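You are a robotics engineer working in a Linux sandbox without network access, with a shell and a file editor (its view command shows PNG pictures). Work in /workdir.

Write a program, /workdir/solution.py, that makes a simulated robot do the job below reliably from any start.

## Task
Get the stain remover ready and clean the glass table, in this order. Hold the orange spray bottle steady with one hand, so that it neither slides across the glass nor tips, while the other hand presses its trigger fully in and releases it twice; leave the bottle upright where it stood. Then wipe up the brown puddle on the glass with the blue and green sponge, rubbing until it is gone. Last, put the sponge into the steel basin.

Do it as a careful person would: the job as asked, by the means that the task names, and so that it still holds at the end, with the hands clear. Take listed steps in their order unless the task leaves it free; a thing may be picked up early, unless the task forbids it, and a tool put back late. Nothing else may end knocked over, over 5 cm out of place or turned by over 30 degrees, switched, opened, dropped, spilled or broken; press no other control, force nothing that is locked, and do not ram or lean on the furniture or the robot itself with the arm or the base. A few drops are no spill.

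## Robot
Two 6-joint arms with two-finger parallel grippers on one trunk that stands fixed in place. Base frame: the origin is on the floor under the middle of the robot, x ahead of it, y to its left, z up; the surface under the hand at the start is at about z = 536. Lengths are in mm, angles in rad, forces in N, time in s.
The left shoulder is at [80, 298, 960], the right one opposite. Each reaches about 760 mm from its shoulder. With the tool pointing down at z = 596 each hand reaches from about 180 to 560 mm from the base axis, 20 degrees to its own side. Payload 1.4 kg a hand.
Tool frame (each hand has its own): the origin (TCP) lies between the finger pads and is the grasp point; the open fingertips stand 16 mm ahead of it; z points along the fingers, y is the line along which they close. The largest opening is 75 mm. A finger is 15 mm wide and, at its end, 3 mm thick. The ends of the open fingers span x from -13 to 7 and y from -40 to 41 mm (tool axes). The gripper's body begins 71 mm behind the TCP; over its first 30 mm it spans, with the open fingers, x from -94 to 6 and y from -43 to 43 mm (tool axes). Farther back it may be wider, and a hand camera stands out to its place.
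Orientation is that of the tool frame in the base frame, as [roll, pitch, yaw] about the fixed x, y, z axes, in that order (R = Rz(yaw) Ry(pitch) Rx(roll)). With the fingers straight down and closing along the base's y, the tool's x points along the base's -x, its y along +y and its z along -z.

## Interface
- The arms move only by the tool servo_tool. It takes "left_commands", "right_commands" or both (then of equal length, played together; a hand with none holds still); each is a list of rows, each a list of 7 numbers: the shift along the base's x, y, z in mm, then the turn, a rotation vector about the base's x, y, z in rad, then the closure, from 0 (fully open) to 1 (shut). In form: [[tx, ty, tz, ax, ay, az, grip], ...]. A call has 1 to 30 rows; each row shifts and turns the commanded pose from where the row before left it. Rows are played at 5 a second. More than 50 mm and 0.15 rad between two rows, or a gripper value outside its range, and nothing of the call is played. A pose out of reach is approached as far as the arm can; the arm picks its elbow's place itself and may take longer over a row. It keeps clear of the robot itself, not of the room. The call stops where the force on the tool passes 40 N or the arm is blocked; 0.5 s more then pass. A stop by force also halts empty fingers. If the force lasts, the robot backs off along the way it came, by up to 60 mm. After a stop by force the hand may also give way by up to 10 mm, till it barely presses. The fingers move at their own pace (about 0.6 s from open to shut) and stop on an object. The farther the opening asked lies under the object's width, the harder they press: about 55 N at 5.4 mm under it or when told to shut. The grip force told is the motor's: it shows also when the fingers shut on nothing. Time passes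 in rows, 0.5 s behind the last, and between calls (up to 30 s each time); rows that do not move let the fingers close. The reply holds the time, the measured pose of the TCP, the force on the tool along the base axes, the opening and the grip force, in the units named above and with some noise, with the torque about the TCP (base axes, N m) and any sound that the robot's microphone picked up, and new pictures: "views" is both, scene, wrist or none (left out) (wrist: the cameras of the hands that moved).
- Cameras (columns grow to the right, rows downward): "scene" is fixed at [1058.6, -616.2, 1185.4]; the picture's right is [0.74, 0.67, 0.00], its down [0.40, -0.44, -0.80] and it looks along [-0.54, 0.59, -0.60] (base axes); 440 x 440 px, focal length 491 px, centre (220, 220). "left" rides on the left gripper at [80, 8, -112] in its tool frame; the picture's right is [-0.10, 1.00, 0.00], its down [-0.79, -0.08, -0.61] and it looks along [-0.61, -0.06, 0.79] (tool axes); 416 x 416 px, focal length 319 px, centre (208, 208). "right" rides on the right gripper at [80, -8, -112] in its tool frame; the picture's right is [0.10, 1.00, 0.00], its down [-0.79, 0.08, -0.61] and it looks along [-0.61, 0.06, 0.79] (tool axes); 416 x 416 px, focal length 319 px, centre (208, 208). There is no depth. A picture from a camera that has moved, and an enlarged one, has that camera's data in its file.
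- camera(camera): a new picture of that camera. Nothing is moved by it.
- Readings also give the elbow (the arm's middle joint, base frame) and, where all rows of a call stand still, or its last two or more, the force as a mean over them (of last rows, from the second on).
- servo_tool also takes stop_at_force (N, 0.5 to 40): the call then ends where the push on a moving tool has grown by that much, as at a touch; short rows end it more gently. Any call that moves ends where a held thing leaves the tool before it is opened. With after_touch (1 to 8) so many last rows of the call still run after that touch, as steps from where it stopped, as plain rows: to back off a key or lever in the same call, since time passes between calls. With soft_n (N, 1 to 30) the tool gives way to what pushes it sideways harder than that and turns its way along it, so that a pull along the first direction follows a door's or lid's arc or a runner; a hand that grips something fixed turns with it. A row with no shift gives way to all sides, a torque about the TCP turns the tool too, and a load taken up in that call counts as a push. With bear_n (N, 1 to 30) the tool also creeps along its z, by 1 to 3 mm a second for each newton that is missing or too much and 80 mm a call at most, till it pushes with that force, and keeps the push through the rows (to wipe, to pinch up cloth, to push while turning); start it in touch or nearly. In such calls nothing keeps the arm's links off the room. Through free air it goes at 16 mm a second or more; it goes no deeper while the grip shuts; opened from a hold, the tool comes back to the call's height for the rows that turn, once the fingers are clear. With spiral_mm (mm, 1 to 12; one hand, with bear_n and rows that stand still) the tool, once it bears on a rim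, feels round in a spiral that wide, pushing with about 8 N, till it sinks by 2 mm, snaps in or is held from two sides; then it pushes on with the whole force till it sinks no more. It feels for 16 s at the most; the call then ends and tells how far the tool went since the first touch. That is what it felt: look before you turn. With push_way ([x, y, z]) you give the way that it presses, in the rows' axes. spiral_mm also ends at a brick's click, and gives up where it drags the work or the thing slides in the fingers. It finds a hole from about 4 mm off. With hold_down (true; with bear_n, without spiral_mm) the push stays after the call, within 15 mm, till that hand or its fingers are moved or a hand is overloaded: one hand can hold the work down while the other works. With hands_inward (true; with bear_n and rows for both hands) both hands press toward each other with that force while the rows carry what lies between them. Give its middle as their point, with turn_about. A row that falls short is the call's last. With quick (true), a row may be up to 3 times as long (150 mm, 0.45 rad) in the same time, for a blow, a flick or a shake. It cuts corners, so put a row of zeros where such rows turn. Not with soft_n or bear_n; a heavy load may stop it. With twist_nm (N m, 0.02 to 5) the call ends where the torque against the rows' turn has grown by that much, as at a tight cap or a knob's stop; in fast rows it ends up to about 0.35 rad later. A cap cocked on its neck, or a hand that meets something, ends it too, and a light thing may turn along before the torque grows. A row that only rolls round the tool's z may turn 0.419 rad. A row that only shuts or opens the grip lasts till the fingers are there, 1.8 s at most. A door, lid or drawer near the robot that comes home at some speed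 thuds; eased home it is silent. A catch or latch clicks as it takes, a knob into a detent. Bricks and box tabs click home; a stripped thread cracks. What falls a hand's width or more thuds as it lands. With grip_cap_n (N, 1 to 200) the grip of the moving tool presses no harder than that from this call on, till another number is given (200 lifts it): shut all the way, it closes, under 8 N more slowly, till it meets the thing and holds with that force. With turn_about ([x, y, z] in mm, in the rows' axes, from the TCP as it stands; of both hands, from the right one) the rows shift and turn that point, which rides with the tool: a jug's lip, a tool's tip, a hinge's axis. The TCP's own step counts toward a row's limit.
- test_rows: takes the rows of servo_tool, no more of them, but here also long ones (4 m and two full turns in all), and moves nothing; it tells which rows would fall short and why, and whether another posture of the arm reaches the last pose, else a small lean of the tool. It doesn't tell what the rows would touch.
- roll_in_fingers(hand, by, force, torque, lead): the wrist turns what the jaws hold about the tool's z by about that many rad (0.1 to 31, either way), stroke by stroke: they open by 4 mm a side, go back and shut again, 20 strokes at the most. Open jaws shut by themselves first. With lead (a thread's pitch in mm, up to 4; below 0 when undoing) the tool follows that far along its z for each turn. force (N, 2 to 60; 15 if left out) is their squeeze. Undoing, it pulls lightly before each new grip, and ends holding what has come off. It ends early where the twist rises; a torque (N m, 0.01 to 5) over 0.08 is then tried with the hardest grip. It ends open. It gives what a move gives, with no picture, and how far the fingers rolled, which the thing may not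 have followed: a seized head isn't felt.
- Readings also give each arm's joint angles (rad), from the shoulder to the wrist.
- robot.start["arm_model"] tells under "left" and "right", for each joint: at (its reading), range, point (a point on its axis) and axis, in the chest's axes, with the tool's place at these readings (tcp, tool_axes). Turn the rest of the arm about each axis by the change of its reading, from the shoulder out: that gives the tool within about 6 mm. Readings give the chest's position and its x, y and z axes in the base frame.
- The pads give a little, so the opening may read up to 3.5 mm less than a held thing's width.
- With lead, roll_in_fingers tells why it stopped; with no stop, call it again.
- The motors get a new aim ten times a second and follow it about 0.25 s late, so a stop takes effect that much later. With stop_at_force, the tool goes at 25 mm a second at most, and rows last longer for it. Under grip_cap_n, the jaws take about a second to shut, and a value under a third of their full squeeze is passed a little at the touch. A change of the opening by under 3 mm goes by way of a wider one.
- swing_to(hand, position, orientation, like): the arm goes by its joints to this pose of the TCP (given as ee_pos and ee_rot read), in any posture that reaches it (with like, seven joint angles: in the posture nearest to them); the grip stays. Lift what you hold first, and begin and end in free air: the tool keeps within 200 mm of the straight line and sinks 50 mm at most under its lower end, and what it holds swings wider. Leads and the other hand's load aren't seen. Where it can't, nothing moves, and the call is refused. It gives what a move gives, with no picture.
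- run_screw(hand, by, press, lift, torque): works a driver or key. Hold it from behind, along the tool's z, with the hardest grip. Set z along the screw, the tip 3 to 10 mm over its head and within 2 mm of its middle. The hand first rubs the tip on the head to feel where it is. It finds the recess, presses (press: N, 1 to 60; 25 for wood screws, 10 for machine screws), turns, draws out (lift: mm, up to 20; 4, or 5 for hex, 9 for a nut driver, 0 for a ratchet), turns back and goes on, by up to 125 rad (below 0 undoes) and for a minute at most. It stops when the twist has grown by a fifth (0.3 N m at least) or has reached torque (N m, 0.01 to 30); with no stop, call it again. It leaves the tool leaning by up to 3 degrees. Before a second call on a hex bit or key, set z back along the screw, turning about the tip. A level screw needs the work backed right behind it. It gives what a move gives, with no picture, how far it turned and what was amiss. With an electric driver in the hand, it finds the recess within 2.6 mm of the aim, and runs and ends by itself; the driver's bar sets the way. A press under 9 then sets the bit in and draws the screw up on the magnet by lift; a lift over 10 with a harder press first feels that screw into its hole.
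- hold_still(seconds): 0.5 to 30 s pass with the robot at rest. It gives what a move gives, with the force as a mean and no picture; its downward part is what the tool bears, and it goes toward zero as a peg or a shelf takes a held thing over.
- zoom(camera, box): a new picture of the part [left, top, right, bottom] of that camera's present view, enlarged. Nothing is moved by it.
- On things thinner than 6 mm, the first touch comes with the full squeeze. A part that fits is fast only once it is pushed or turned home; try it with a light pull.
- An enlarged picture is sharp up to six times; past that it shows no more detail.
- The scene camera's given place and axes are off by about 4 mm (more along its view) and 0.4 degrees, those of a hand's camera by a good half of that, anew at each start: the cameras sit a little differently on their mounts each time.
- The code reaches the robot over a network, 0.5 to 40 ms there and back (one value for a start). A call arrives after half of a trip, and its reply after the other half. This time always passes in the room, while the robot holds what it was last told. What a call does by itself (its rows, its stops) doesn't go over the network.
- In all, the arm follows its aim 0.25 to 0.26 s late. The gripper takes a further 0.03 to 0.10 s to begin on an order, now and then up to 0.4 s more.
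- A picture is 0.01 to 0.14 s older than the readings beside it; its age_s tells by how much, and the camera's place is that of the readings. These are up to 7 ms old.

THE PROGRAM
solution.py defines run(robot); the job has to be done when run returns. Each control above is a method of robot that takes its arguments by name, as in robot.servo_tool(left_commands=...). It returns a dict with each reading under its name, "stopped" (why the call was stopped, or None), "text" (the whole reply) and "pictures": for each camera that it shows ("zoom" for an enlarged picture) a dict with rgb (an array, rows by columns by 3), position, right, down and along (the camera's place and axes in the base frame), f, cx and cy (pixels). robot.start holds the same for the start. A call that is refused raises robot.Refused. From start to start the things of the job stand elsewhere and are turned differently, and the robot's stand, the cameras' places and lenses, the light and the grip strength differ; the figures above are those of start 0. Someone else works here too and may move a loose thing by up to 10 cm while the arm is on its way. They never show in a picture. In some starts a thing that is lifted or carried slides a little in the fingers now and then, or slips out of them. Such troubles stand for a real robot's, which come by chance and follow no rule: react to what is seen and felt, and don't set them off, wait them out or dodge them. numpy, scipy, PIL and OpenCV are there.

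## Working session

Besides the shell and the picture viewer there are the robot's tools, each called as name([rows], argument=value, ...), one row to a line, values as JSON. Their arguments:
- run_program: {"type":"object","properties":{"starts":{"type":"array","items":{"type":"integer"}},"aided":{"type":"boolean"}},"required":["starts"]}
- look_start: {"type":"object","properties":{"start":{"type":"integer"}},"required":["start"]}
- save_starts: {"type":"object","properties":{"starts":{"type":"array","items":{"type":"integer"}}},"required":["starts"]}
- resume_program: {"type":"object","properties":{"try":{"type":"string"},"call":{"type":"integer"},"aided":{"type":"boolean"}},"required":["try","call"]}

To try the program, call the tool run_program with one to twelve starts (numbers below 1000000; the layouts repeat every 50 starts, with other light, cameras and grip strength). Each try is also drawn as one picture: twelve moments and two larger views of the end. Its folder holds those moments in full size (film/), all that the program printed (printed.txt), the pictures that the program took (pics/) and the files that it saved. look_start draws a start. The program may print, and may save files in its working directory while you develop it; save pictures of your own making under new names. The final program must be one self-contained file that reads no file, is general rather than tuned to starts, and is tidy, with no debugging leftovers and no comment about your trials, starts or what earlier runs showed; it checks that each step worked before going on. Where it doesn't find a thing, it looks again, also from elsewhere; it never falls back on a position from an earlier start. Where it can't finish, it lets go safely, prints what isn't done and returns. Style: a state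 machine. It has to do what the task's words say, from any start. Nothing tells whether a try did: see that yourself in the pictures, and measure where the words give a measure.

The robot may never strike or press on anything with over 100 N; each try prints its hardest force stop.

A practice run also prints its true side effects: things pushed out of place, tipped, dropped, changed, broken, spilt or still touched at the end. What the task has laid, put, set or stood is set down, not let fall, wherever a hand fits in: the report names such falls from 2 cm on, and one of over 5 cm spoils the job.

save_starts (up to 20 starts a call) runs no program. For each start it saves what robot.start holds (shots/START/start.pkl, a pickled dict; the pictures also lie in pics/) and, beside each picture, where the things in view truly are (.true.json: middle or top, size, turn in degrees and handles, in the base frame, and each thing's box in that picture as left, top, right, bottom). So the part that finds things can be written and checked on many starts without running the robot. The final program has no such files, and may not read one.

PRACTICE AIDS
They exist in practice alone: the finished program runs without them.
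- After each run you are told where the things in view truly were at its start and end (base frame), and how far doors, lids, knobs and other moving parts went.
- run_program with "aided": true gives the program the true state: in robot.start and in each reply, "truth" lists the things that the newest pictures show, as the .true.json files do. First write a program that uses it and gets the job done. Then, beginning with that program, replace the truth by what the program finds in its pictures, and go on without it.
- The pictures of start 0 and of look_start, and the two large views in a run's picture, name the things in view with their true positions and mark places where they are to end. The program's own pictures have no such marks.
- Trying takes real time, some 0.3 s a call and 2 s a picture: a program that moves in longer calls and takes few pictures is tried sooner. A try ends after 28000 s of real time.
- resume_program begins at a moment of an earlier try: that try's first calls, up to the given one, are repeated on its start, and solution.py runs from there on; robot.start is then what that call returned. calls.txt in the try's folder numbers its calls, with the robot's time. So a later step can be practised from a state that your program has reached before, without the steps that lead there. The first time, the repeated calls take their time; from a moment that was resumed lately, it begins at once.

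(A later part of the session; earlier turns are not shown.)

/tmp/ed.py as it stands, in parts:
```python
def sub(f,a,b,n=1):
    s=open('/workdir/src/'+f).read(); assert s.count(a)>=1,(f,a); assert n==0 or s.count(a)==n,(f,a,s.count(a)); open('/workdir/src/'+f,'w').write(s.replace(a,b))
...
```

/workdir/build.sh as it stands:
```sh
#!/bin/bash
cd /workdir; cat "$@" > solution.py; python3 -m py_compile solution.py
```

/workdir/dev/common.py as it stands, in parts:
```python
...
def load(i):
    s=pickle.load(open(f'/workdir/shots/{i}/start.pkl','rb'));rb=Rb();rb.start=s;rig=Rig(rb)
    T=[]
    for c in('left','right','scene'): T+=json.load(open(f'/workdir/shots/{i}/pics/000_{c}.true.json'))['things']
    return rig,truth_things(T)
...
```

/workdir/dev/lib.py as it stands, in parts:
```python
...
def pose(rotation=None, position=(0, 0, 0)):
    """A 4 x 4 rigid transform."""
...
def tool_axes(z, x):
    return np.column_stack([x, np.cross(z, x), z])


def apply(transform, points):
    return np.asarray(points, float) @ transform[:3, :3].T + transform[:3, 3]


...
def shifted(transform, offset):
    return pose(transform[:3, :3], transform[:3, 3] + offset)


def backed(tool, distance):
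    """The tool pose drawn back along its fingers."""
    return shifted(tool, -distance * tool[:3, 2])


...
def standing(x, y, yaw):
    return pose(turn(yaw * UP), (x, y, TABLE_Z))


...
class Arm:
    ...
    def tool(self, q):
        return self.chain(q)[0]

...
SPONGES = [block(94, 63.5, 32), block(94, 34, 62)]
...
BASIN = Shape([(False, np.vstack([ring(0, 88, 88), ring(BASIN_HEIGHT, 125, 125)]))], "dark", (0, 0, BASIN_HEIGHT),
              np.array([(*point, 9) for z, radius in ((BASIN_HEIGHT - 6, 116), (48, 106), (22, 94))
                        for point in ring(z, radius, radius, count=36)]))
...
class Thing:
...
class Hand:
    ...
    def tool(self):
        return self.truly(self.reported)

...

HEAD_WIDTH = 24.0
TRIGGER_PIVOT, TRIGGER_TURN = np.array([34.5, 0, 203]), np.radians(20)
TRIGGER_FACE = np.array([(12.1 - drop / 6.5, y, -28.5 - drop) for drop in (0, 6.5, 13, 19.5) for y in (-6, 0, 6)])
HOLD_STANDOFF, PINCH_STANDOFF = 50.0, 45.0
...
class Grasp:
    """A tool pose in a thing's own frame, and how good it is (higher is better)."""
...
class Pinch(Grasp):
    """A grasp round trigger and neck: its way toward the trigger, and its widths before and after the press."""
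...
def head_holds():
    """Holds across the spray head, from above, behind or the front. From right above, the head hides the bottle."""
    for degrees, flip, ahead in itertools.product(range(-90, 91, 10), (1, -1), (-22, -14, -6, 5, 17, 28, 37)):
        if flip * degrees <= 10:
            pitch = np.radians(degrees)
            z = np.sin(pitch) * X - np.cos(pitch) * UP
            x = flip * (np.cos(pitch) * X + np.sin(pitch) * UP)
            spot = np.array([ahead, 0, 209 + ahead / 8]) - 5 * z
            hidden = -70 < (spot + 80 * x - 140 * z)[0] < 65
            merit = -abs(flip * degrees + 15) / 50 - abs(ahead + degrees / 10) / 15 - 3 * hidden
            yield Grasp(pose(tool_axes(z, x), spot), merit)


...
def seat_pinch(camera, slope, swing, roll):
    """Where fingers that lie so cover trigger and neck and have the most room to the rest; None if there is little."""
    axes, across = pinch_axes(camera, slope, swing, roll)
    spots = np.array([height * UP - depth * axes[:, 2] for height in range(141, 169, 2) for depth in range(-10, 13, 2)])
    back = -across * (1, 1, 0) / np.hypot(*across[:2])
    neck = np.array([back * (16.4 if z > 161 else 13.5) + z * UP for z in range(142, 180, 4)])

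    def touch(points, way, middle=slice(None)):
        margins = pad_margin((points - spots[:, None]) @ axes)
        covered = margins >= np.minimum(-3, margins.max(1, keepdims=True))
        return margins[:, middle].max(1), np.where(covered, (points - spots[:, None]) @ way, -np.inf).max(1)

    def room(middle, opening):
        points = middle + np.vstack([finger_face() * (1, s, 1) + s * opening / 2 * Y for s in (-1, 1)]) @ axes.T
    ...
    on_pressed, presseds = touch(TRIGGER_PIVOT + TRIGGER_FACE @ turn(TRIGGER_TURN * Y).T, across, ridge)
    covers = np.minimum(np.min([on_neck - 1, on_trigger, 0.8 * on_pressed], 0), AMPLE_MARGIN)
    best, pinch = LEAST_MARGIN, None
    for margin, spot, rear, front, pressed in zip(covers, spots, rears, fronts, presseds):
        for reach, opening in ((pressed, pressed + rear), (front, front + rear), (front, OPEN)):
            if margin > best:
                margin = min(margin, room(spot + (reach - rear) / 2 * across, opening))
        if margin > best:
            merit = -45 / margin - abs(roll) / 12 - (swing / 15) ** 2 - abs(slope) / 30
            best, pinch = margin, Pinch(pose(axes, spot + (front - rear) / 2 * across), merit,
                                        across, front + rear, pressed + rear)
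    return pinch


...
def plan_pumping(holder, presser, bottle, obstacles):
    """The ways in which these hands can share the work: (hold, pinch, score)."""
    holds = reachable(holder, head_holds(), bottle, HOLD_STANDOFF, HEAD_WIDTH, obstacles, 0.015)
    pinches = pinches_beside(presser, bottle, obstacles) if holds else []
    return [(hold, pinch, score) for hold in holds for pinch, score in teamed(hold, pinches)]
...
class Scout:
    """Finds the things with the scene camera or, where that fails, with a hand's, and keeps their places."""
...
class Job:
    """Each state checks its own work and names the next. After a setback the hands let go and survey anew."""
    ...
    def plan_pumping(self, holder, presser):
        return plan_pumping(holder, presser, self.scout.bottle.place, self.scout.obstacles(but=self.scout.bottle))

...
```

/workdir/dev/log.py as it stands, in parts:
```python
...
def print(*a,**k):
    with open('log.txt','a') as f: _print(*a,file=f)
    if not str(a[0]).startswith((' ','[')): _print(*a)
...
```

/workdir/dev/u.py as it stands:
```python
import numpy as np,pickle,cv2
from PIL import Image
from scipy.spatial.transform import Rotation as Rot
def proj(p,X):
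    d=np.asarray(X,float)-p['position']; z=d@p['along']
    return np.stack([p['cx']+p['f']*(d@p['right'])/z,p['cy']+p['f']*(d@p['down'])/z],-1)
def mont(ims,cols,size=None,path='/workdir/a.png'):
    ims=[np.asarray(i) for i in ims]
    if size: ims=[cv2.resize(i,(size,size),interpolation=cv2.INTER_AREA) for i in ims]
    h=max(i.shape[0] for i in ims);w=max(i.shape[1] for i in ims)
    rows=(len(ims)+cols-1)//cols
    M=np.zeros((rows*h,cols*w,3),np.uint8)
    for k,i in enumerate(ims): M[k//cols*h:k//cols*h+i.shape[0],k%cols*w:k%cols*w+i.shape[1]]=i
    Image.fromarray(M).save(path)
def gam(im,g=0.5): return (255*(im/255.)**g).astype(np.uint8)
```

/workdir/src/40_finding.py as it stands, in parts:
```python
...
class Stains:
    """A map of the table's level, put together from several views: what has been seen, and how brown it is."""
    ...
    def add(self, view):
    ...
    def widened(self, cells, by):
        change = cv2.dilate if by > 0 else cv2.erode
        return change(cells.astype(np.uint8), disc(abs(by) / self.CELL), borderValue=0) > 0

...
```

View /workdir/check.png

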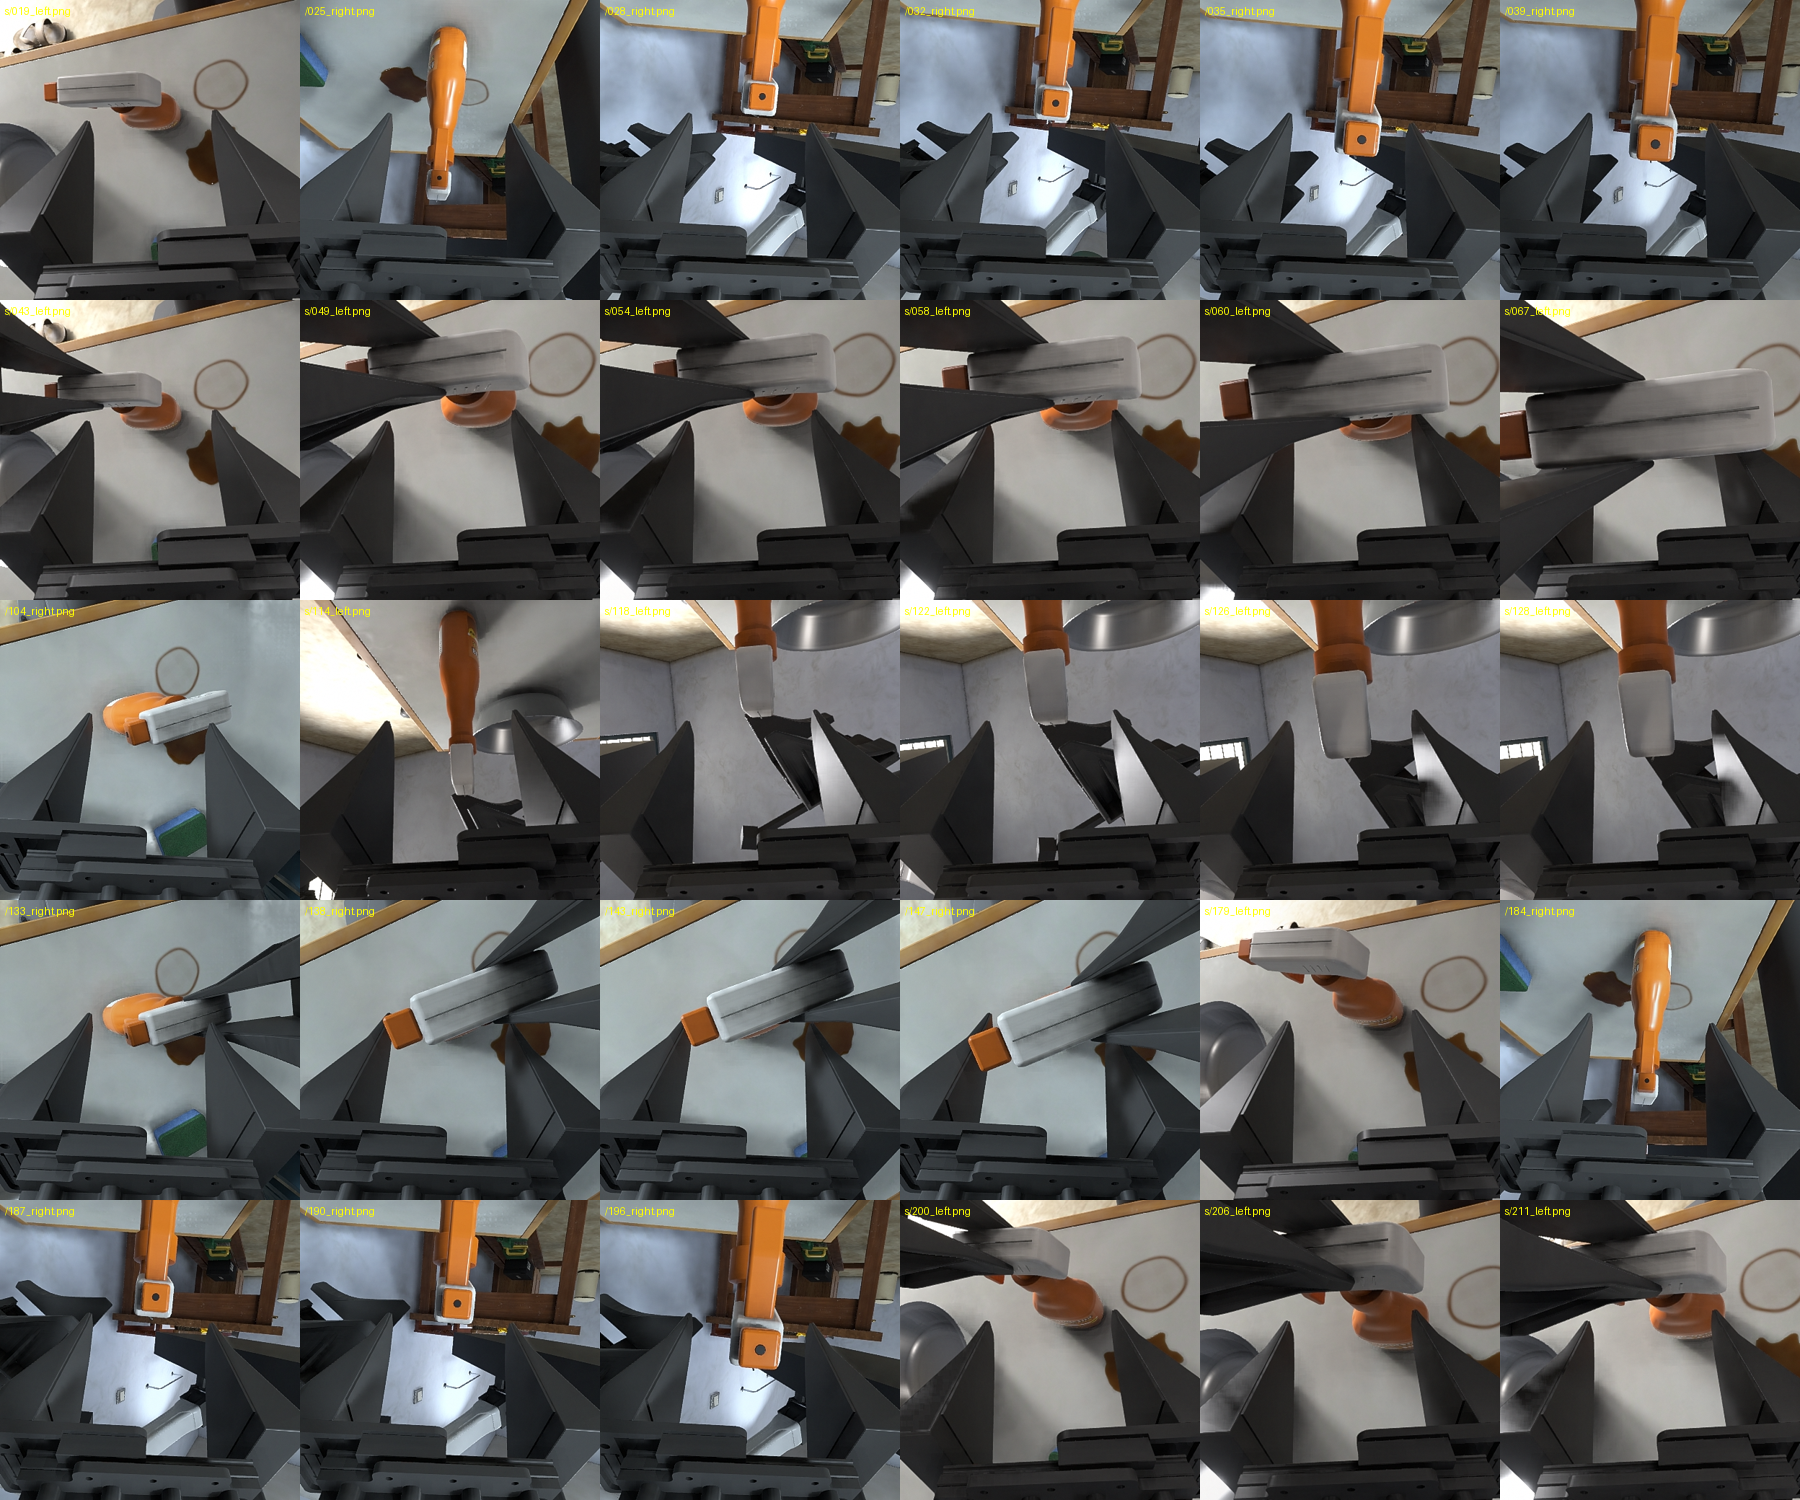

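```bash
cd /workdir/dev; cat > p38.py <<'EOF'
from common import *
def desc(p):
    a=p.across*(1,-np.sign(p.tool[1,2]),1);z=p.tool[:3,2]*(1,-np.sign(p.tool[1,2]),1)
    M=np.column_stack([a,-z,np.cross(a,-z)]);r,sl,sw=Rotation.from_matrix(M).as_euler('yxz',degrees=True)
    return f"({np.sign(p.tool[2,0]):+.0f},{sl:3.0f},{-sw:3.0f},{-r:3.0f}) merit {p.merit:.1f} eye{apply(p.tool,(80,0,-112))}"
rig,T=load(0)
for x,y,yaw in [(335,-5,107),(403,-105,112),(364,-34,53),(335,0,90),(340,0,-90),(330,60,120),(330,-60,70),(320,0,0),(320,0,180),(310,0,100)]:
    B=standing(x,y,np.radians(yaw+180));B=shifted(B,-8.3*B[:3,0])
    obs=np.vstack([Thing(BASIN,standing(533,-202,0)).balls,Thing(SPONGES[0],standing(554,111,0)).balls])
    plans=[(*h,*p) for h in itertools.permutations(rig.hands) for p in plan_pumping(*h,B,obs)]
    plans.sort(key=last,reverse=True);seen=set();print(x,y,yaw,len(plans))
    for h,p,hold,pinch,s in plans:
        k=(p.name,desc(pinch)[:7])
        if k not in seen and len(seen)<5: seen.add(k);print('   ',p.name,desc(pinch),round(s,1),hold.grasp.tool[:3,3])
EOF
python3 p38.py
```

```text
335 -5 107 338
    left (+1, 56, -7, 10) merit -13.2 eye[  2.   2. 297.] -13.5 [ 21.   0. 214.]
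    left (+1, 40,-21, 20) merit -15.4 eye[-24.  29. 294.] -13.7 [ 21.   0. 214.]
    right (+1, 56, 35,-10) merit -14.9 eye[ 18. -20. 284.] -13.7 [-10.   0. 211.]
    left (+1, 48,-14, 20) merit -12.7 eye[-16.  17. 298.] -14.1 [ 21.   0. 214.]
403 -105 112 92
    left (+1, 48,  0,  0) merit -11.9 eye[ 15. -20. 294.] -15.9 [-14.   0. 212.]
    left (+1, 56, -7, 10) merit -13.2 eye[  2.  -2. 297.] -20.0 [ 38.   0. 219.]
364 -34 53 5168
    right (+1, 32, 14,  0) merit -7.9 eye[ 27.  47. 288.] -3.5 [ -6.   0. 213.]
    right (+1, 24, 14,  0) merit -7.7 eye[ 31.  64. 280.] -4.1 [ -5.   0. 213.]
    right (+1, 40,  7, -0) merit -7.9 eye[ 19.  34. 292.] -4.6 [-14.   0. 212.]
    right (+1, 16, 21, 10) merit -9.4 eye[ 32.  83. 277.] -5.7 [  6.   0. 215.]
    right (+1, 48, 14,  0) merit -8.9 eye[ 19.  13. 295.] -6.1 [-10.   0. 211.]
335 0 90 586
    right (+1, 48, 28,-10) merit -11.9 eye[ 32.   5. 287.] -8.9 [-10.   0. 211.]
    right (+1, 40, 35, -0) merit -13.6 eye[ 29.  20. 291.] -9.3 [-10.   0. 211.]
    right (+1, 56, 21,-10) merit -12.4 eye[ 25.  -8. 288.] -10.5 [-10.   0. 211.]
    right (+1, 32, 35, 10) merit -15.0 eye[ 33.  49. 289.] -13.9 [-10.   0. 211.]
    left (+1, 56, 35,-10) merit -14.9 eye[ 18.  20. 284.] -22.8 [-21.   0. 211.]
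340 0 -90 508
    left (+1, 40, 35, -0) merit -13.6 eye[ 29. -20. 291.] -9.3 [-10.   0. 211.]
    left (+1, 48, 28,-10) merit -11.9 eye[ 32.  -5. 287.] -9.6 [-10.   0. 211.]
    left (+1, 56, 21,-10) merit -12.4 eye[ 25.   8. 288.] -11.2 [-10.   0. 211.]
    right (+1, 56, 35,-10) merit -14.9 eye[ 18. -20. 284.] -20.9 [-21.   0. 211.]
    left (+1, 32, 35, 20) merit -23.7 eye[ 24. -60. 284.] -22.9 [-10.   0. 211.]
330 60 120 1436
    left (+1, 32,-14, 20) merit -11.2 eye[-26.  51. 293.] -6.9 [  9.   0. 213.]
    left (+1, 40, -7, 10) merit -10.2 eye[ -2.  38. 295.] -7.4 [ 21.   0. 214.]
    left (+1, 24,-14, -0) merit -10.8 eye[ -2.  68. 276.] -9.5 [  9.   0. 213.]
    left (+1, 48, -7, 10) merit -11.2 eye[  0.  20. 297.] -9.6 [ 32.   0. 215.]
    left (+1, 56,  7, -0) merit -11.2 eye[ 15.   0. 295.] -11.3 [ 41.   0. 216.]
330 -60 70 3387
    right (+1, 40, 14,  0) merit -8.2 eye[ 23.  31. 296.] -4.1 [-10.   0. 211.]
    right (+1, 32, 21,  0) merit -9.0 eye[ 33.  44. 288.] -4.7 [-10.   0. 211.]
    right (+1, 48, 14,  0) merit -8.9 eye[ 19.  13. 295.] -5.3 [-10.   0. 211.]
    right (+1, 24, 28, -0) merit -10.3 eye[ 45.  55. 280.] -5.7 [ -9.   0. 212.]
    right (+1, 16, 35, -0) merit -12.0 eye[ 61.  64. 269.] -8.3 [ -8.   0. 213.]
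320 0 0 657
    left (+1, 16,-21, -0) merit -12.5 eye[-15. -80. 267.] -9.8 [ -5.   0. 213.]
    right (+1, 16,-21, -0) merit -12.5 eye[-15.  80. 267.] -9.8 [ -5.   0. 213.]
    right (+1, 24,-14, -0) merit -10.8 eye[ -2.  68. 276.] -10.1 [ -6.   0. 213.]
    left (+1, 24,-14, -0) merit -10.8 eye[ -2. -68. 276.] -10.2 [ -6.   0. 213.]
    left (+1,  8,-21,  0) merit -12.1 eye[-20. -93. 257.] -13.8 [ -5.   0. 213.]
320 0 180 2675
    right (+1, 24, 14, 10) merit -8.5 eye[ 19. -69. 284.] -5.0 [  5.   0. 215.]
    left (+1, 24, 14, 10) merit -8.5 eye[ 19.  69. 284.] -5.0 [  5.   0. 215.]
    left (+1, 16, 21,  0) merit -8.5 eye[ 45.  76. 269.] -5.8 [  5.   0. 215.]
    right (+1, 16, 21,  0) merit -8.5 eye[ 45. -76. 269.] -5.8 [  5.   0. 215.]
    right (+1, 32,  7, 20) merit -11.8 eye[ -5. -62. 290.] -7.6 [  5.   0. 215.]
310 0 100 344
    right (+1, 48, 28,-10) merit -11.9 eye[ 32.   5. 287.] -9.7 [-10.   0. 211.]
    right (+1, 40, 35, -0) merit -13.6 eye[ 29.  20. 291.] -10.3 [-10.   0. 211.]
    right (+1, 56, 21,-10) merit -12.4 eye[ 25.  -8. 288.] -10.6 [-10.   0. 211.]
    left (+1, 56, -7, 10) merit -13.2 eye[  2.   2. 297.] -12.4 [ 21.   0. 214.]
    left (+1, 48,-14, 20) merit -12.7 eye[-16.  17. 298.] -13.1 [ 21.   0. 214.]
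```

```bash
cd /workdir; PYTHONPATH=/tmp python3 - <<'EOF'
from ed import sub
sub('60_grasps.py','''HEAD_WIDTH = 24.0
''','''HEAD_WIDTH = 24.0
HAND_CAMERA = np.array([80.0, 0, -112])
''')
sub('60_grasps.py','''            spot = np.array([ahead, 0, 209 + ahead / 8]) - 5 * z
            hidden = -70 < (spot + 80 * x - 140 * z)[0] < 65
            merit = -abs(flip * degrees + 15) / 50 - abs(ahead + degrees / 10) / 15 - 3 * hidden
            yield Grasp(pose(tool_axes(z, x), spot), merit)
''','''            tool = backed(pose(tool_axes(z, x), (ahead, 0, 209 + ahead / 8)), 5)
            hidden = -70 < apply(backed(tool, 28), HAND_CAMERA)[0] < 65
            yield Grasp(tool, -abs(flip * degrees + 15) / 50 - abs(ahead + degrees / 10) / 15 - 3 * hidden)
''')
sub('60_grasps.py','''    """Where fingers that lie so cover trigger and neck and have the most room to the rest; None if there is little."""
''','''    """Where fingers that lie so cover trigger and neck and have the most room to the rest; None if there is little.

    A pinch counts less if it brings the hand's camera over the head, which then hides the bottle.
    """
''')
sub('60_grasps.py','''            merit = -45 / margin - abs(roll) / 12 - (swing / 15) ** 2 - abs(slope) / 30
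            best, pinch = margin, Pinch(pose(axes, spot + (front - rear) / 2 * across), merit,
                                        across, front + rear, pressed + rear)
''','''            tool = pose(axes, spot + (front - rear) / 2 * across)
            hidden = max(0, HEAD_WIDTH - apply(tool, HAND_CAMERA)[1])
            merit = -45 / margin - abs(roll) / 12 - (swing / 15) ** 2 - abs(slope) / 30 - hidden / 3
            best, pinch = margin, Pinch(tool, merit, across, front + rear, pressed + rear)
''')
EOF
awk 'length>120' src/*; cd dev; cat ../src/[0-9]* > lib.py; python3 p38.py; cd ..; ./build.sh src/[0-9]* dev/log.py
```

```text
335 -5 107 338
    left (+1, 40,-21, 20) merit -15.4 eye[-24.  29. 294.] -13.7 [ 21.   0. 214.]
    left (+1, 48,-14, 20) merit -15.1 eye[-16.  17. 298.] -16.5 [ 21.   0. 214.]
    left (+1, 56, -7, 10) merit -20.5 eye[  2.   2. 297.] -20.9 [ 21.   0. 214.]
    right (+1, 56, 28,-10) merit -26.1 eye[ 22. -15. 285.] -28.3 [-10.   0. 211.]
403 -105 112 92
    left (+1, 48,  0,  0) merit -13.4 eye[ 15. -20. 294.] -17.4 [-14.   0. 212.]
    left (+1, 56, -7, 10) merit -20.5 eye[  2.  -2. 297.] -27.4 [ 38.   0. 219.]
364 -34 53 5168
    right (+1, 32, 14,  0) merit -7.9 eye[ 27.  47. 288.] -3.5 [ -6.   0. 213.]
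    right (+1, 24, 14,  0) merit -7.7 eye[ 31.  64. 280.] -4.1 [ -5.   0. 213.]
    right (+1, 40,  7, -0) merit -7.9 eye[ 19.  34. 292.] -4.6 [-14.   0. 212.]
    right (+1, 16, 21, 10) merit -9.4 eye[ 32.  83. 277.] -5.7 [  6.   0. 215.]
    right (+1, 48,  7, -0) merit -11.3 eye[ 17.  19. 298.] -8.7 [-10.   0. 211.]
335 0 90 586
    right (+1, 40, 35, -0) merit -15.1 eye[ 29.  20. 291.] -10.7 [-10.   0. 211.]
    right (+1, 32, 35, 10) merit -15.0 eye[ 33.  49. 289.] -13.9 [-10.   0. 211.]
    right (+1, 48, 21, -0) merit -14.9 eye[ 20.  12. 295.] -14.5 [-10.   0. 211.]
    right (+1, 56, 14,  0) merit -20.7 eye[ 15.  -3. 295.] -20.1 [-10.   0. 211.]
    left (+1, 56,-21, 20) merit -34.6 eye[-10.  -3. 296.] -36.5 [ 21.   0. 214.]
340 0 -90 508
    left (+1, 40, 35, -0) merit -15.1 eye[ 29. -20. 291.] -10.8 [-10.   0. 211.]
    left (+1, 48, 28, -0) merit -19.3 eye[ 20.  -8. 291.] -15.5 [-10.   0. 211.]
    left (+1, 56, 21, -0) merit -23.8 eye[ 14.   3. 293.] -20.7 [-10.   0. 211.]
    left (+1, 32, 35, 20) merit -23.7 eye[ 24. -60. 284.] -22.9 [-10.   0. 211.]
    right (+1, 56, 35,-10) merit -29.6 eye[ 18. -20. 284.] -35.6 [-21.   0. 211.]
330 60 120 1436
    left (+1, 32,-14, 20) merit -11.2 eye[-26.  51. 293.] -6.9 [  9.   0. 213.]
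    left (+1, 40, -7, 10) merit -10.2 eye[ -2.  38. 295.] -7.4 [ 21.   0. 214.]
    left (+1, 24,-14, -0) merit -10.8 eye[ -2.  68. 276.] -9.5 [  9.   0. 213.]
    left (+1, 48, -7, 10) merit -12.6 eye[  0.  20. 297.] -11.0 [ 32.   0. 215.]
    left (+1, 56, -7, 10) merit -20.5 eye[  2.   2. 297.] -19.2 [ 21.   0. 214.]
330 -60 70 3387
    right (+1, 40, 14,  0) merit -8.2 eye[ 23.  31. 296.] -4.1 [-10.   0. 211.]
    right (+1, 32, 21,  0) merit -9.0 eye[ 33.  44. 288.] -4.7 [-10.   0. 211.]
    right (+1, 24, 28, -0) merit -10.3 eye[ 45.  55. 280.] -5.7 [ -9.   0. 212.]
    right (+1, 48,  7, -0) merit -11.3 eye[ 17.  19. 298.] -7.9 [-10.   0. 211.]
    right (+1, 16, 35, -0) merit -12.0 eye[ 61.  64. 269.] -8.3 [ -8.   0. 213.]
320 0 0 657
    left (+1, 16,-21, -0) merit -12.5 eye[-15. -80. 267.] -9.8 [ -5.   0. 213.]
    right (+1, 16,-21, -0) merit -12.5 eye[-15.  80. 267.] -9.8 [ -5.   0. 213.]
    right (+1, 24,-14, -0) merit -10.8 eye[ -2.  68. 276.] -10.1 [ -6.   0. 213.]
    left (+1, 24,-14, -0) merit -10.8 eye[ -2. -68. 276.] -10.2 [ -6.   0. 213.]
    left (+1,  8,-21,  0) merit -12.1 eye[-20. -93. 257.] -13.8 [ -5.   0. 213.]
320 0 180 2675
    right (+1, 24, 14, 10) merit -8.5 eye[ 19. -69. 284.] -5.0 [  5.   0. 215.]
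    left (+1, 24, 14, 10) merit -8.5 eye[ 19.  69. 284.] -5.0 [  5.   0. 215.]
    left (+1, 16, 21,  0) merit -8.5 eye[ 45.  76. 269.] -5.8 [  5.   0. 215.]
    right (+1, 16, 21,  0) merit -8.5 eye[ 45. -76. 269.] -5.8 [  5.   0. 215.]
    right (+1, 32,  7, 20) merit -11.8 eye[ -5. -62. 290.] -7.6 [  5.   0. 215.]
310 0 100 344
    right (+1, 40, 35, -0) merit -15.1 eye[ 29.  20. 291.] -11.7 [-10.   0. 211.]
    left (+1, 40,-21, 20) merit -15.4 eye[-24.  29. 294.] -13.4 [ 21.   0. 214.]
    right (+1, 48, 28, -0) merit -19.3 eye[ 20.   8. 291.] -15.5 [-10.   0. 211.]
    left (+1, 48,-14, 20) merit -15.1 eye[-16.  17. 298.] -15.5 [ 21.   0. 214.]
    left (+1, 56, -7, 10) merit -20.5 eye[  2.   2. 297.] -19.7 [ 21.   0. 214.]
```

run_program(starts=[38,88,138,188,36,86,81,82,83,87,127,80], aided=true)

```text
start 38: the program ran to its end; ended at 228 s after 185 calls; force stops 0; side effects: none; picture: runs/088_start38/film.png
truly, at the start (base frame, mm): small spray bottle middle [335.0, -5.0, 648.0], turned 107.0 degrees; small spray bottle trigger middle [344.0, -35.0, 716.0], turned to -0.0 degrees (shut 0.0, open 20.0); sponge middle [554.0, 111.0, 552.0]; steel basin middle [533.0, -202.0, 575.0], turned 30.0 degrees
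truly, at the end (base frame, mm): small spray bottle middle [334.0, -2.0, 648.0], turned 107.0 degrees; small spray bottle trigger middle [343.0, -32.0, 716.0], turned to -0.0 degrees (shut 0.0, open 20.0); sponge middle [533.0, -195.0, 556.0]; steel basin middle [533.0, -202.0, 575.0], turned 30.0 degrees
truly, parts that move: small spray bottle trigger turns from 0 (shut) to 20 (open) degrees: -0 at the start, -0 to 20 on the way, -0 at the end
PRESS (+1, 40,-21, 20) m 4.3 56.1 44.3 20.0
PRESS (+1, 40,-21, 20) m 4.3 57.1 45.5 20.0
The job is done.

start 88: the program ran to its end; ended at 216 s after 169 calls; force stops 0; side effects: none; picture: runs/088_start88/film.png
truly, at the start (base frame, mm): small spray bottle middle [335.0, -5.0, 648.0], turned 107.0 degrees; small spray bottle trigger middle [344.0, -35.0, 716.0], turned to -0.0 degrees (shut 0.0, open 20.0); sponge middle [554.0, 111.0, 552.0]; steel basin middle [533.0, -202.0, 575.0], turned 30.0 degrees
truly, at the end (base frame, mm): small spray bottle middle [335.0, -3.0, 648.0], turned 107.0 degrees; small spray bottle trigger middle [344.0, -33.0, 716.0], turned to -0.0 degrees (shut 0.0, open 20.0); sponge middle [531.0, -196.0, 556.0]; steel basin middle [533.0, -202.0, 575.0], turned 30.0 degrees
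truly, parts that move: small spray bottle trigger turns from 0 (shut) to 20 (open) degrees: -0 at the start, -0 to 20 on the way, -0 at the end
PRESS (+1, 40,-21, 20) m 4.3 56.4 45.3 20.0
PRESS (+1, 40,-21, 20) m 4.3 56.5 43.8 20.0
The job is done.

start 138: the program ran to its end; ended at 216 s after 174 calls; force stops 0; side effects: none; picture: runs/088_start138/film.png
truly, at the start (base frame, mm): small spray bottle middle [335.0, -5.0, 648.0], turned 107.0 degrees; small spray bottle trigger middle [344.0, -35.0, 716.0], turned to -0.0 degrees (shut 0.0, open 20.0); sponge middle [554.0, 111.0, 552.0]; steel basin middle [533.0, -202.0, 575.0], turned 30.0 degrees
truly, at the end (base frame, mm): small spray bottle middle [334.0, -3.0, 648.0], turned 107.0 degrees; small spray bottle trigger middle [343.0, -32.0, 716.0], turned to -0.0 degrees (shut 0.0, open 20.0); sponge middle [532.0, -199.0, 556.0]; steel basin middle [533.0, -202.0, 575.0], turned 30.0 degrees
truly, parts that move: small spray bottle trigger turns from 0 (shut) to 20 (open) degrees: -0 at the start, -0 to 20 on the way, -0 at the end
PRESS (+1, 40,-21, 20) m 4.3 56.2 44.3 20.0
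PRESS (+1, 40,-21, 20) m 4.3 56.5 44.0 20.0
The job is done.

start 188: the program ran to its end; ended at 224 s after 174 calls; force stops 0; side effects: none; picture: runs/088_start188/film.png
truly, at the start (base frame, mm): small spray bottle middle [335.0, -5.0, 648.0], turned 107.0 degrees; small spray bottle trigger middle [344.0, -35.0, 716.0], turned to -0.0 degrees (shut 0.0, open 20.0); sponge middle [554.0, 111.0, 552.0]; steel basin middle [533.0, -202.0, 575.0], turned 30.0 degrees
truly, at the end (base frame, mm): small spray bottle middle [334.0, -3.0, 648.0], turned 107.0 degrees; small spray bottle trigger middle [343.0, -32.0, 716.0], turned to -0.0 degrees (shut 0.0, open 20.0); sponge middle [534.0, -197.0, 556.0]; steel basin middle [533.0, -202.0, 575.0], turned 30.0 degrees
truly, parts that move: small spray bottle trigger turns from 0 (shut) to 20 (open) degrees: -0 at the start, -0 to 20 on the way, -0 at the end
PRESS (+1, 40,-21, 20) m 4.3 55.6 42.2 20.0
PRESS (+1, 40,-21, 20) m 4.3 56.1 42.9 20.0
The job is done.

start 36: the program ran to its end; ended at 236 s after 183 calls; force stops 0; side effects: none; picture: runs/088_start36/film.png
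truly, at the start (base frame, mm): small spray bottle middle [581.0, -10.0, 648.0], turned -61.0 degrees; small spray bottle trigger middle [567.0, 17.0, 716.0], turned to -0.0 degrees (shut 0.0, open 20.0); sponge middle [597.0, 214.0, 552.0]; steel basin middle [535.0, -238.0, 575.0], turned 140.0 degrees
truly, at the end (base frame, mm): small spray bottle middle [581.0, -11.0, 648.0], turned -61.0 degrees; small spray bottle trigger middle [566.0, 16.0, 716.0], turned to -0.0 degrees (shut 0.0, open 20.0); sponge middle [519.0, -236.0, 556.0]; steel basin middle [535.0, -238.0, 575.0], turned 140.0 degrees
truly, parts that move: small spray bottle trigger turns from 0 (shut) to 20 (open) degrees: -0 at the start, -0 to 20 on the way, -0 at the end
PRESS (-1,  8, 21,-10) m 6.4 48.1 24.9 20.0
PRESS (-1,  8, 21,-10) m 6.4 48.2 25.0 20.0
The job is done.

start 86: the program ran to its end; ended at 222 s after 168 calls; force stops 0; side effects: none; picture: runs/088_start86/film.png
truly, at the start (base frame, mm): small spray bottle middle [581.0, -10.0, 648.0], turned -61.0 degrees; small spray bottle trigger middle [567.0, 17.0, 716.0], turned to -0.0 degrees (shut 0.0, open 20.0); sponge middle [597.0, 214.0, 552.0]; steel basin middle [535.0, -238.0, 575.0], turned 140.0 degrees
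truly, at the end (base frame, mm): small spray bottle middle [580.0, -10.0, 648.0], turned -61.0 degrees; small spray bottle trigger middle [565.0, 17.0, 716.0], turned to -0.0 degrees (shut 0.0, open 20.0); sponge middle [538.0, -230.0, 556.0]; steel basin middle [535.0, -238.0, 575.0], turned 140.0 degrees
truly, parts that move: small spray bottle trigger turns from 0 (shut) to 20 (open) degrees: -0 at the start, -0 to 20 on the way, -0 at the end
PRESS (-1,  4, 14, -0) m 6.7 52.1 25.6 20.0
PRESS (-1,  4, 14, -0) m 6.7 52.8 26.0 20.0
The job is done.

start 81: the program ran to its end; ended at 229 s after 187 calls; force stops 0; side effects: none; picture: runs/088_start81/film.png
truly, at the start (base frame, mm): small spray bottle middle [641.0, 109.0, 648.0], turned 115.0 degrees; small spray bottle trigger middle [653.0, 81.0, 716.0], turned to -0.0 degrees (shut 0.0, open 20.0); sponge middle [475.0, 348.0, 552.0]; steel basin middle [574.0, -226.0, 575.0], turned 35.0 degrees
truly, at the end (base frame, mm): small spray bottle middle [639.0, 108.0, 648.0], turned 114.0 degrees; small spray bottle trigger middle [652.0, 80.0, 716.0], turned to -0.0 degrees (shut 0.0, open 20.0); sponge middle [561.0, -223.0, 556.0]; steel basin middle [574.0, -226.0, 575.0], turned 35.0 degrees
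truly, parts that move: small spray bottle trigger turns from 0 (shut) to 20 (open) degrees: -0 at the start, -0 to 20 on the way, -0 at the end
PRESS (-1,  4, 14, -0) m 6.7 51.6 26.1 20.0
PRESS (-1,  4, 14, -0) m 6.7 52.2 26.6 20.0
The job is done.

start 82: the program ran to its end; ended at 212 s after 165 calls; force stops 0; side effects: none; picture: runs/088_start82/film.png
truly, at the start (base frame, mm): small spray bottle middle [537.0, -120.0, 648.0], turned 75.0 degrees; small spray bottle trigger middle [528.0, -149.0, 716.0], turned to -0.0 degrees (shut 0.0, open 20.0); sponge middle [484.0, 298.0, 552.0]; steel basin middle [733.0, -281.0, 575.0], turned 115.0 degrees
truly, at the end (base frame, mm): small spray bottle middle [536.0, -119.0, 648.0], turned 74.0 degrees; small spray bottle trigger middle [528.0, -149.0, 716.0], turned to -0.0 degrees (shut 0.0, open 20.0); sponge middle [705.0, -275.0, 556.0]; steel basin middle [733.0, -281.0, 575.0], turned 115.0 degrees
truly, parts that move: small spray bottle trigger turns from 0 (shut) to 20 (open) degrees: -0 at the start, -0 to 20 on the way, -0 at the end
PRESS (-1,  4,  7,  0) m 5.7 50.3 24.5 20.0
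PRESS (-1,  4,  7,  0) m 5.7 50.9 24.4 20.0
The job is done.

start 83: the program ran to its end; ended at 243 s after 207 calls; force stops 0; side effects: none; picture: runs/088_start83/film.png
truly, at the start (base frame, mm): small spray bottle middle [536.0, 113.0, 648.0], turned -129.0 degrees; small spray bottle trigger middle [555.0, 136.0, 716.0], turned to -0.0 degrees (shut 0.0, open 20.0); sponge middle [573.0, 241.0, 552.0]; steel basin middle [688.0, -260.0, 575.0], turned -62.0 degrees
truly, at the end (base frame, mm): small spray bottle middle [535.0, 113.0, 648.0], turned -128.0 degrees; small spray bottle trigger middle [554.0, 137.0, 716.0], turned to -0.0 degrees (shut 0.0, open 20.0); sponge middle [675.0, -257.0, 556.0]; steel basin middle [688.0, -260.0, 575.0], turned -62.0 degrees
truly, parts that move: small spray bottle trigger turns from 0 (shut) to 20 (open) degrees: -0 at the start, -0 to 20 on the way, -0 at the end
PRESS (-1, 12, 28,-10) m 4.7 45.6 25.4 20.0
PRESS (-1, 12, 28,-10) m 4.7 46.5 25.0 20.0
The job is done.

start 87: the program ran to its end; ended at 245 s after 188 calls; force stops 0; side effects: none; picture: runs/088_start87/film.png
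truly, at the start (base frame, mm): small spray bottle middle [564.0, 100.0, 648.0], turned -120.0 degrees; small spray bottle trigger middle [579.0, 127.0, 716.0], turned to -0.0 degrees (shut 0.0, open 20.0); sponge middle [503.0, 197.0, 552.0]; steel basin middle [505.0, -349.0, 575.0], turned 112.0 degrees
truly, at the end (base frame, mm): small spray bottle middle [563.0, 101.0, 648.0], turned -119.0 degrees; small spray bottle trigger middle [578.0, 128.0, 716.0], turned to -0.0 degrees (shut 0.0, open 20.0); sponge middle [505.0, -343.0, 556.0]; steel basin middle [505.0, -349.0, 575.0], turned 112.0 degrees
truly, parts that move: small spray bottle trigger turns from 0 (shut) to 20 (open) degrees: -0 at the start, -0 to 20 on the way, -0 at the end
PRESS (-1,  8, 28,-10) m 6.2 47.3 25.0 20.0
PRESS (-1,  8, 28,-10) m 6.2 47.6 24.1 20.0
The job is done.

start 127: the program ran to its end; ended at 240 s after 184 calls; force stops 0; side effects: none; picture: runs/088_start127/film.png
truly, at the start (base frame, mm): small spray bottle middle [403.0, -105.0, 648.0], turned 112.0 degrees; small spray bottle trigger middle [414.0, -133.0, 716.0], turned to -0.0 degrees (shut 0.0, open 20.0); sponge middle [481.0, 198.0, 552.0]; steel basin middle [587.0, -387.0, 575.0], turned -136.0 degrees
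truly, at the end (base frame, mm): small spray bottle middle [403.0, -108.0, 648.0], turned 111.0 degrees; small spray bottle trigger middle [414.0, -136.0, 716.0], turned to -0.0 degrees (shut 0.0, open 20.0); sponge middle [576.0, -373.0, 556.0]; steel basin middle [587.0, -387.0, 575.0], turned -136.0 degrees
truly, parts that move: small spray bottle trigger turns from 0 (shut) to 20 (open) degrees: -0 at the start, -0 to 20 on the way, -0 at the end
PRESS (+1, 48,  0,  0) m 3.8 47.1 24.4 20.0
PRESS (+1, 48,  0,  0) m 3.8 51.5 25.5 20.0
The job is done.

start 80: the program ran to its end; ended at 223 s after 170 calls; force stops 0; side effects: none; picture: runs/088_start80/film.png
truly, at the start (base frame, mm): small spray bottle middle [615.0, 56.0, 648.0], turned -150.0 degrees; small spray bottle trigger middle [641.0, 71.0, 716.0], turned to -0.0 degrees (shut 0.0, open 20.0); sponge middle [527.0, 252.0, 552.0]; steel basin middle [658.0, -229.0, 575.0], turned 32.0 degrees
truly, at the end (base frame, mm): small spray bottle middle [615.0, 57.0, 648.0], turned -150.0 degrees; small spray bottle trigger middle [642.0, 72.0, 716.0], turned to -0.0 degrees (shut 0.0, open 20.0); sponge middle [646.0, -222.0, 556.0]; steel basin middle [658.0, -229.0, 575.0], turned 32.0 degrees
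truly, parts that move: small spray bottle trigger turns from 0 (shut) to 20 (open) degrees: -0 at the start, -0 to 20 on the way, -0 at the end
PRESS (-1,  0,  7, -0) m 6.4 50.2 26.7 20.0
PRESS (-1,  0,  7, -0) m 6.4 49.5 24.9 20.0
The job is done.
```

```bash
cd /workdir; cat > dev/speckfault.py <<'EOF'


_frm=Scout.find_remains;_ONCE=[]
def find_remains(self,region):
    r=_frm(self,region);print('REMAINS',len(r))
    if not _ONCE and not len(r):
        _ONCE.append(1);st=Stains();edge=Stains.GRID[st.widened(region,-12)&~st.widened(region,-16)]
        k=int(abs(self.rig.robot.start['left_ee_pos'][0])*10)
        p=edge[k%len(edge)] if k%2 else edge[np.linalg.norm(edge-self.bottle.place[:3,3],axis=1).argmin()]
        print('FAKE speck',p);return p+np.array([(0,0,0),(2,0,0),(0,2,0)])
    return r
Scout.find_remains=find_remains
_ji=Job.__init__
def _init(self,robot):
    _ji(self,robot);self.presses=2
Job.__init__=_init
EOF
./build.sh src/[0-9]* dev/log.py dev/speckfault.py
```

```text
(no output)
```

run_program(starts=[136,138,133,110,137,101,130,118], aided=true)

```text
start 136: the program ran to its end; ended at 219 s after 126 calls; force stops 0; side effects: none; picture: runs/089_start136/film.png
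truly, at the start (base frame, mm): small spray bottle middle [581.0, -10.0, 648.0], turned -61.0 degrees; small spray bottle trigger middle [567.0, 17.0, 716.0], turned to -0.0 degrees (shut 0.0, open 20.0); sponge middle [597.0, 214.0, 552.0]; steel basin middle [535.0, -238.0, 575.0], turned 140.0 degrees
truly, at the end (base frame, mm): small spray bottle middle [581.0, -10.0, 648.0], turned -61.0 degrees; small spray bottle trigger middle [567.0, 17.0, 716.0], turned to -0.0 degrees (shut 0.0, open 20.0); sponge middle [534.0, -230.0, 556.0]; steel basin middle [535.0, -238.0, 575.0], turned 140.0 degrees
truly, parts that move: small spray bottle trigger turns from 0 (shut) to 20 (open) degrees: -0 at the start, -0 to -0 on the way, -0 at the end
REMAINS 0
FAKE speck [356. 202. 536.]
REMAINS 0
The job is done.

start 138: the program ran to its end; ended at 212 s after 127 calls; force stops 0; side effects: none; picture: runs/089_start138/film.png
truly, at the start (base frame, mm): small spray bottle middle [335.0, -5.0, 648.0], turned 107.0 degrees; small spray bottle trigger middle [344.0, -35.0, 716.0], turned to -0.0 degrees (shut 0.0, open 20.0); sponge middle [554.0, 111.0, 552.0]; steel basin middle [533.0, -202.0, 575.0], turned 30.0 degrees
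truly, at the end (base frame, mm): small spray bottle middle [335.0, -5.0, 648.0], turned 107.0 degrees; small spray bottle trigger middle [344.0, -35.0, 716.0], turned to -0.0 degrees (shut 0.0, open 20.0); sponge middle [531.0, -199.0, 556.0]; steel basin middle [533.0, -202.0, 575.0], turned 30.0 degrees
truly, parts that move: small spray bottle trigger turns from 0 (shut) to 20 (open) degrees: -0 at the start, -0 to -0 on the way, -0 at the end
REMAINS 0
FAKE speck [370.  66. 536.]
REMAINS 0
The job is done.

start 133: the program ran to its end; ended at 222 s after 152 calls; force stops 0; side effects: none; picture: runs/089_start133/film.png
truly, at the start (base frame, mm): small spray bottle middle [536.0, 113.0, 648.0], turned -129.0 degrees; small spray bottle trigger middle [555.0, 136.0, 716.0], turned to -0.0 degrees (shut 0.0, open 20.0); sponge middle [573.0, 241.0, 552.0]; steel basin middle [688.0, -260.0, 575.0], turned -62.0 degrees
truly, at the end (base frame, mm): small spray bottle middle [536.0, 113.0, 648.0], turned -129.0 degrees; small spray bottle trigger middle [555.0, 136.0, 716.0], turned to -0.0 degrees (shut 0.0, open 20.0); sponge middle [681.0, -257.0, 556.0]; steel basin middle [688.0, -260.0, 575.0], turned -62.0 degrees
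truly, parts that move: small spray bottle trigger turns from 0 (shut) to 20 (open) degrees: -0 at the start, -0 to -0 on the way, -0 at the end
REMAINS 0
FAKE speck [392. 130. 536.]
REMAINS 0
The job is done.

start 110: the program ran to its end; ended at 204 s after 133 calls; force stops 0; side effects: none; picture: runs/089_start110/film.png
truly, at the start (base frame, mm): small spray bottle middle [459.0, 33.0, 648.0], turned -138.0 degrees; small spray bottle trigger middle [482.0, 53.0, 716.0], turned to -0.0 degrees (shut 0.0, open 20.0); sponge middle [560.0, 197.0, 552.0]; steel basin middle [619.0, -243.0, 575.0], turned 119.0 degrees
truly, at the end (base frame, mm): small spray bottle middle [459.0, 33.0, 648.0], turned -138.0 degrees; small spray bottle trigger middle [482.0, 53.0, 716.0], turned to -0.0 degrees (shut 0.0, open 20.0); sponge middle [597.0, -235.0, 556.0]; steel basin middle [619.0, -243.0, 575.0], turned 119.0 degrees
truly, parts that move: small spray bottle trigger turns from 0 (shut) to 20 (open) degrees: -0 at the start, -0 to -0 on the way, -0 at the end
REMAINS 0
FAKE speck [394.  72. 536.]
REMAINS 0
The job is done.

start 137: the program ran to its end; ended at 238 s after 151 calls; force stops 0; side effects: none; picture: runs/089_start137/film.png
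truly, at the start (base frame, mm): small spray bottle middle [564.0, 100.0, 648.0], turned -120.0 degrees; small spray bottle trigger middle [579.0, 127.0, 716.0], turned to -0.0 degrees (shut 0.0, open 20.0); sponge middle [503.0, 197.0, 552.0]; steel basin middle [505.0, -349.0, 575.0], turned 112.0 degrees
truly, at the end (base frame, mm): small spray bottle middle [564.0, 100.0, 648.0], turned -120.0 degrees; small spray bottle trigger middle [579.0, 127.0, 716.0], turned to -0.0 degrees (shut 0.0, open 20.0); sponge middle [505.0, -339.0, 556.0]; steel basin middle [505.0, -349.0, 575.0], turned 112.0 degrees
truly, parts that move: small spray bottle trigger turns from 0 (shut) to 20 (open) degrees: -0 at the start, -0 to -0 on the way, -0 at the end
REMAINS 0
FAKE speck [422. 108. 536.]
REMAINS 0
The job is done.

start 101: the program ran to its end; ended at 235 s after 136 calls; force stops 0; side effects: none; picture: runs/089_start101/film.png
truly, at the start (base frame, mm): small spray bottle middle [434.0, -18.0, 648.0], turned 135.0 degrees; small spray bottle trigger middle [456.0, -40.0, 716.0], turned to -0.0 degrees (shut 0.0, open 20.0); sponge middle [524.0, 149.0, 552.0]; steel basin middle [487.0, -317.0, 575.0], turned -162.0 degrees
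truly, at the end (base frame, mm): small spray bottle middle [434.0, -18.0, 648.0], turned 135.0 degrees; small spray bottle trigger middle [456.0, -40.0, 716.0], turned to -0.0 degrees (shut 0.0, open 20.0); sponge middle [487.0, -314.0, 556.0]; steel basin middle [487.0, -317.0, 575.0], turned -162.0 degrees
truly, parts that move: small spray bottle trigger turns from 0 (shut) to 20 (open) degrees: -0 at the start, -0 to -0 on the way, -0 at the end
REMAINS 0
FAKE speck [380.  70. 536.]
REMAINS 0
The job is done.

start 130: the program ran to its end; ended at 231 s after 155 calls; force stops 0; side effects: none; picture: runs/089_start130/film.png
truly, at the start (base frame, mm): small spray bottle middle [615.0, 56.0, 648.0], turned -150.0 degrees; small spray bottle trigger middle [641.0, 71.0, 716.0], turned to -0.0 degrees (shut 0.0, open 20.0); sponge middle [527.0, 253.0, 552.0]; steel basin middle [658.0, -229.0, 575.0], turned 32.0 degrees
truly, at the end (base frame, mm): small spray bottle middle [615.0, 56.0, 648.0], turned -150.0 degrees; small spray bottle trigger middle [641.0, 71.0, 716.0], turned to -0.0 degrees (shut 0.0, open 20.0); sponge middle [654.0, -223.0, 556.0]; steel basin middle [658.0, -229.0, 575.0], turned 32.0 degrees
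truly, parts that move: small spray bottle trigger turns from 0 (shut) to 20 (open) degrees: -0 at the start, -0 to -0 on the way, -0 at the end
REMAINS 0
FAKE speck [336.  86. 536.]
REMAINS 0
The job is done.

start 118: the program ran to its end; ended at 233 s after 145 calls; force stops 0; side effects: none; picture: runs/089_start118/film.png
truly, at the start (base frame, mm): small spray bottle middle [444.0, -39.0, 648.0], turned 78.0 degrees; small spray bottle trigger middle [438.0, -69.0, 716.0], turned to -0.0 degrees (shut 0.0, open 20.0); sponge middle [508.0, 146.0, 552.0]; steel basin middle [494.0, -320.0, 575.0], turned 72.0 degrees
truly, at the end (base frame, mm): small spray bottle middle [444.0, -39.0, 648.0], turned 78.0 degrees; small spray bottle trigger middle [438.0, -69.0, 716.0], turned to -0.0 degrees (shut 0.0, open 20.0); sponge middle [491.0, -304.0, 556.0]; steel basin middle [494.0, -320.0, 575.0], turned 72.0 degrees
truly, parts that move: small spray bottle trigger turns from 0 (shut) to 20 (open) degrees: -0 at the start, -0 to -0 on the way, -0 at the end
REMAINS 0
FAKE speck [388.  68. 536.]
REMAINS 0
The job is done.
```

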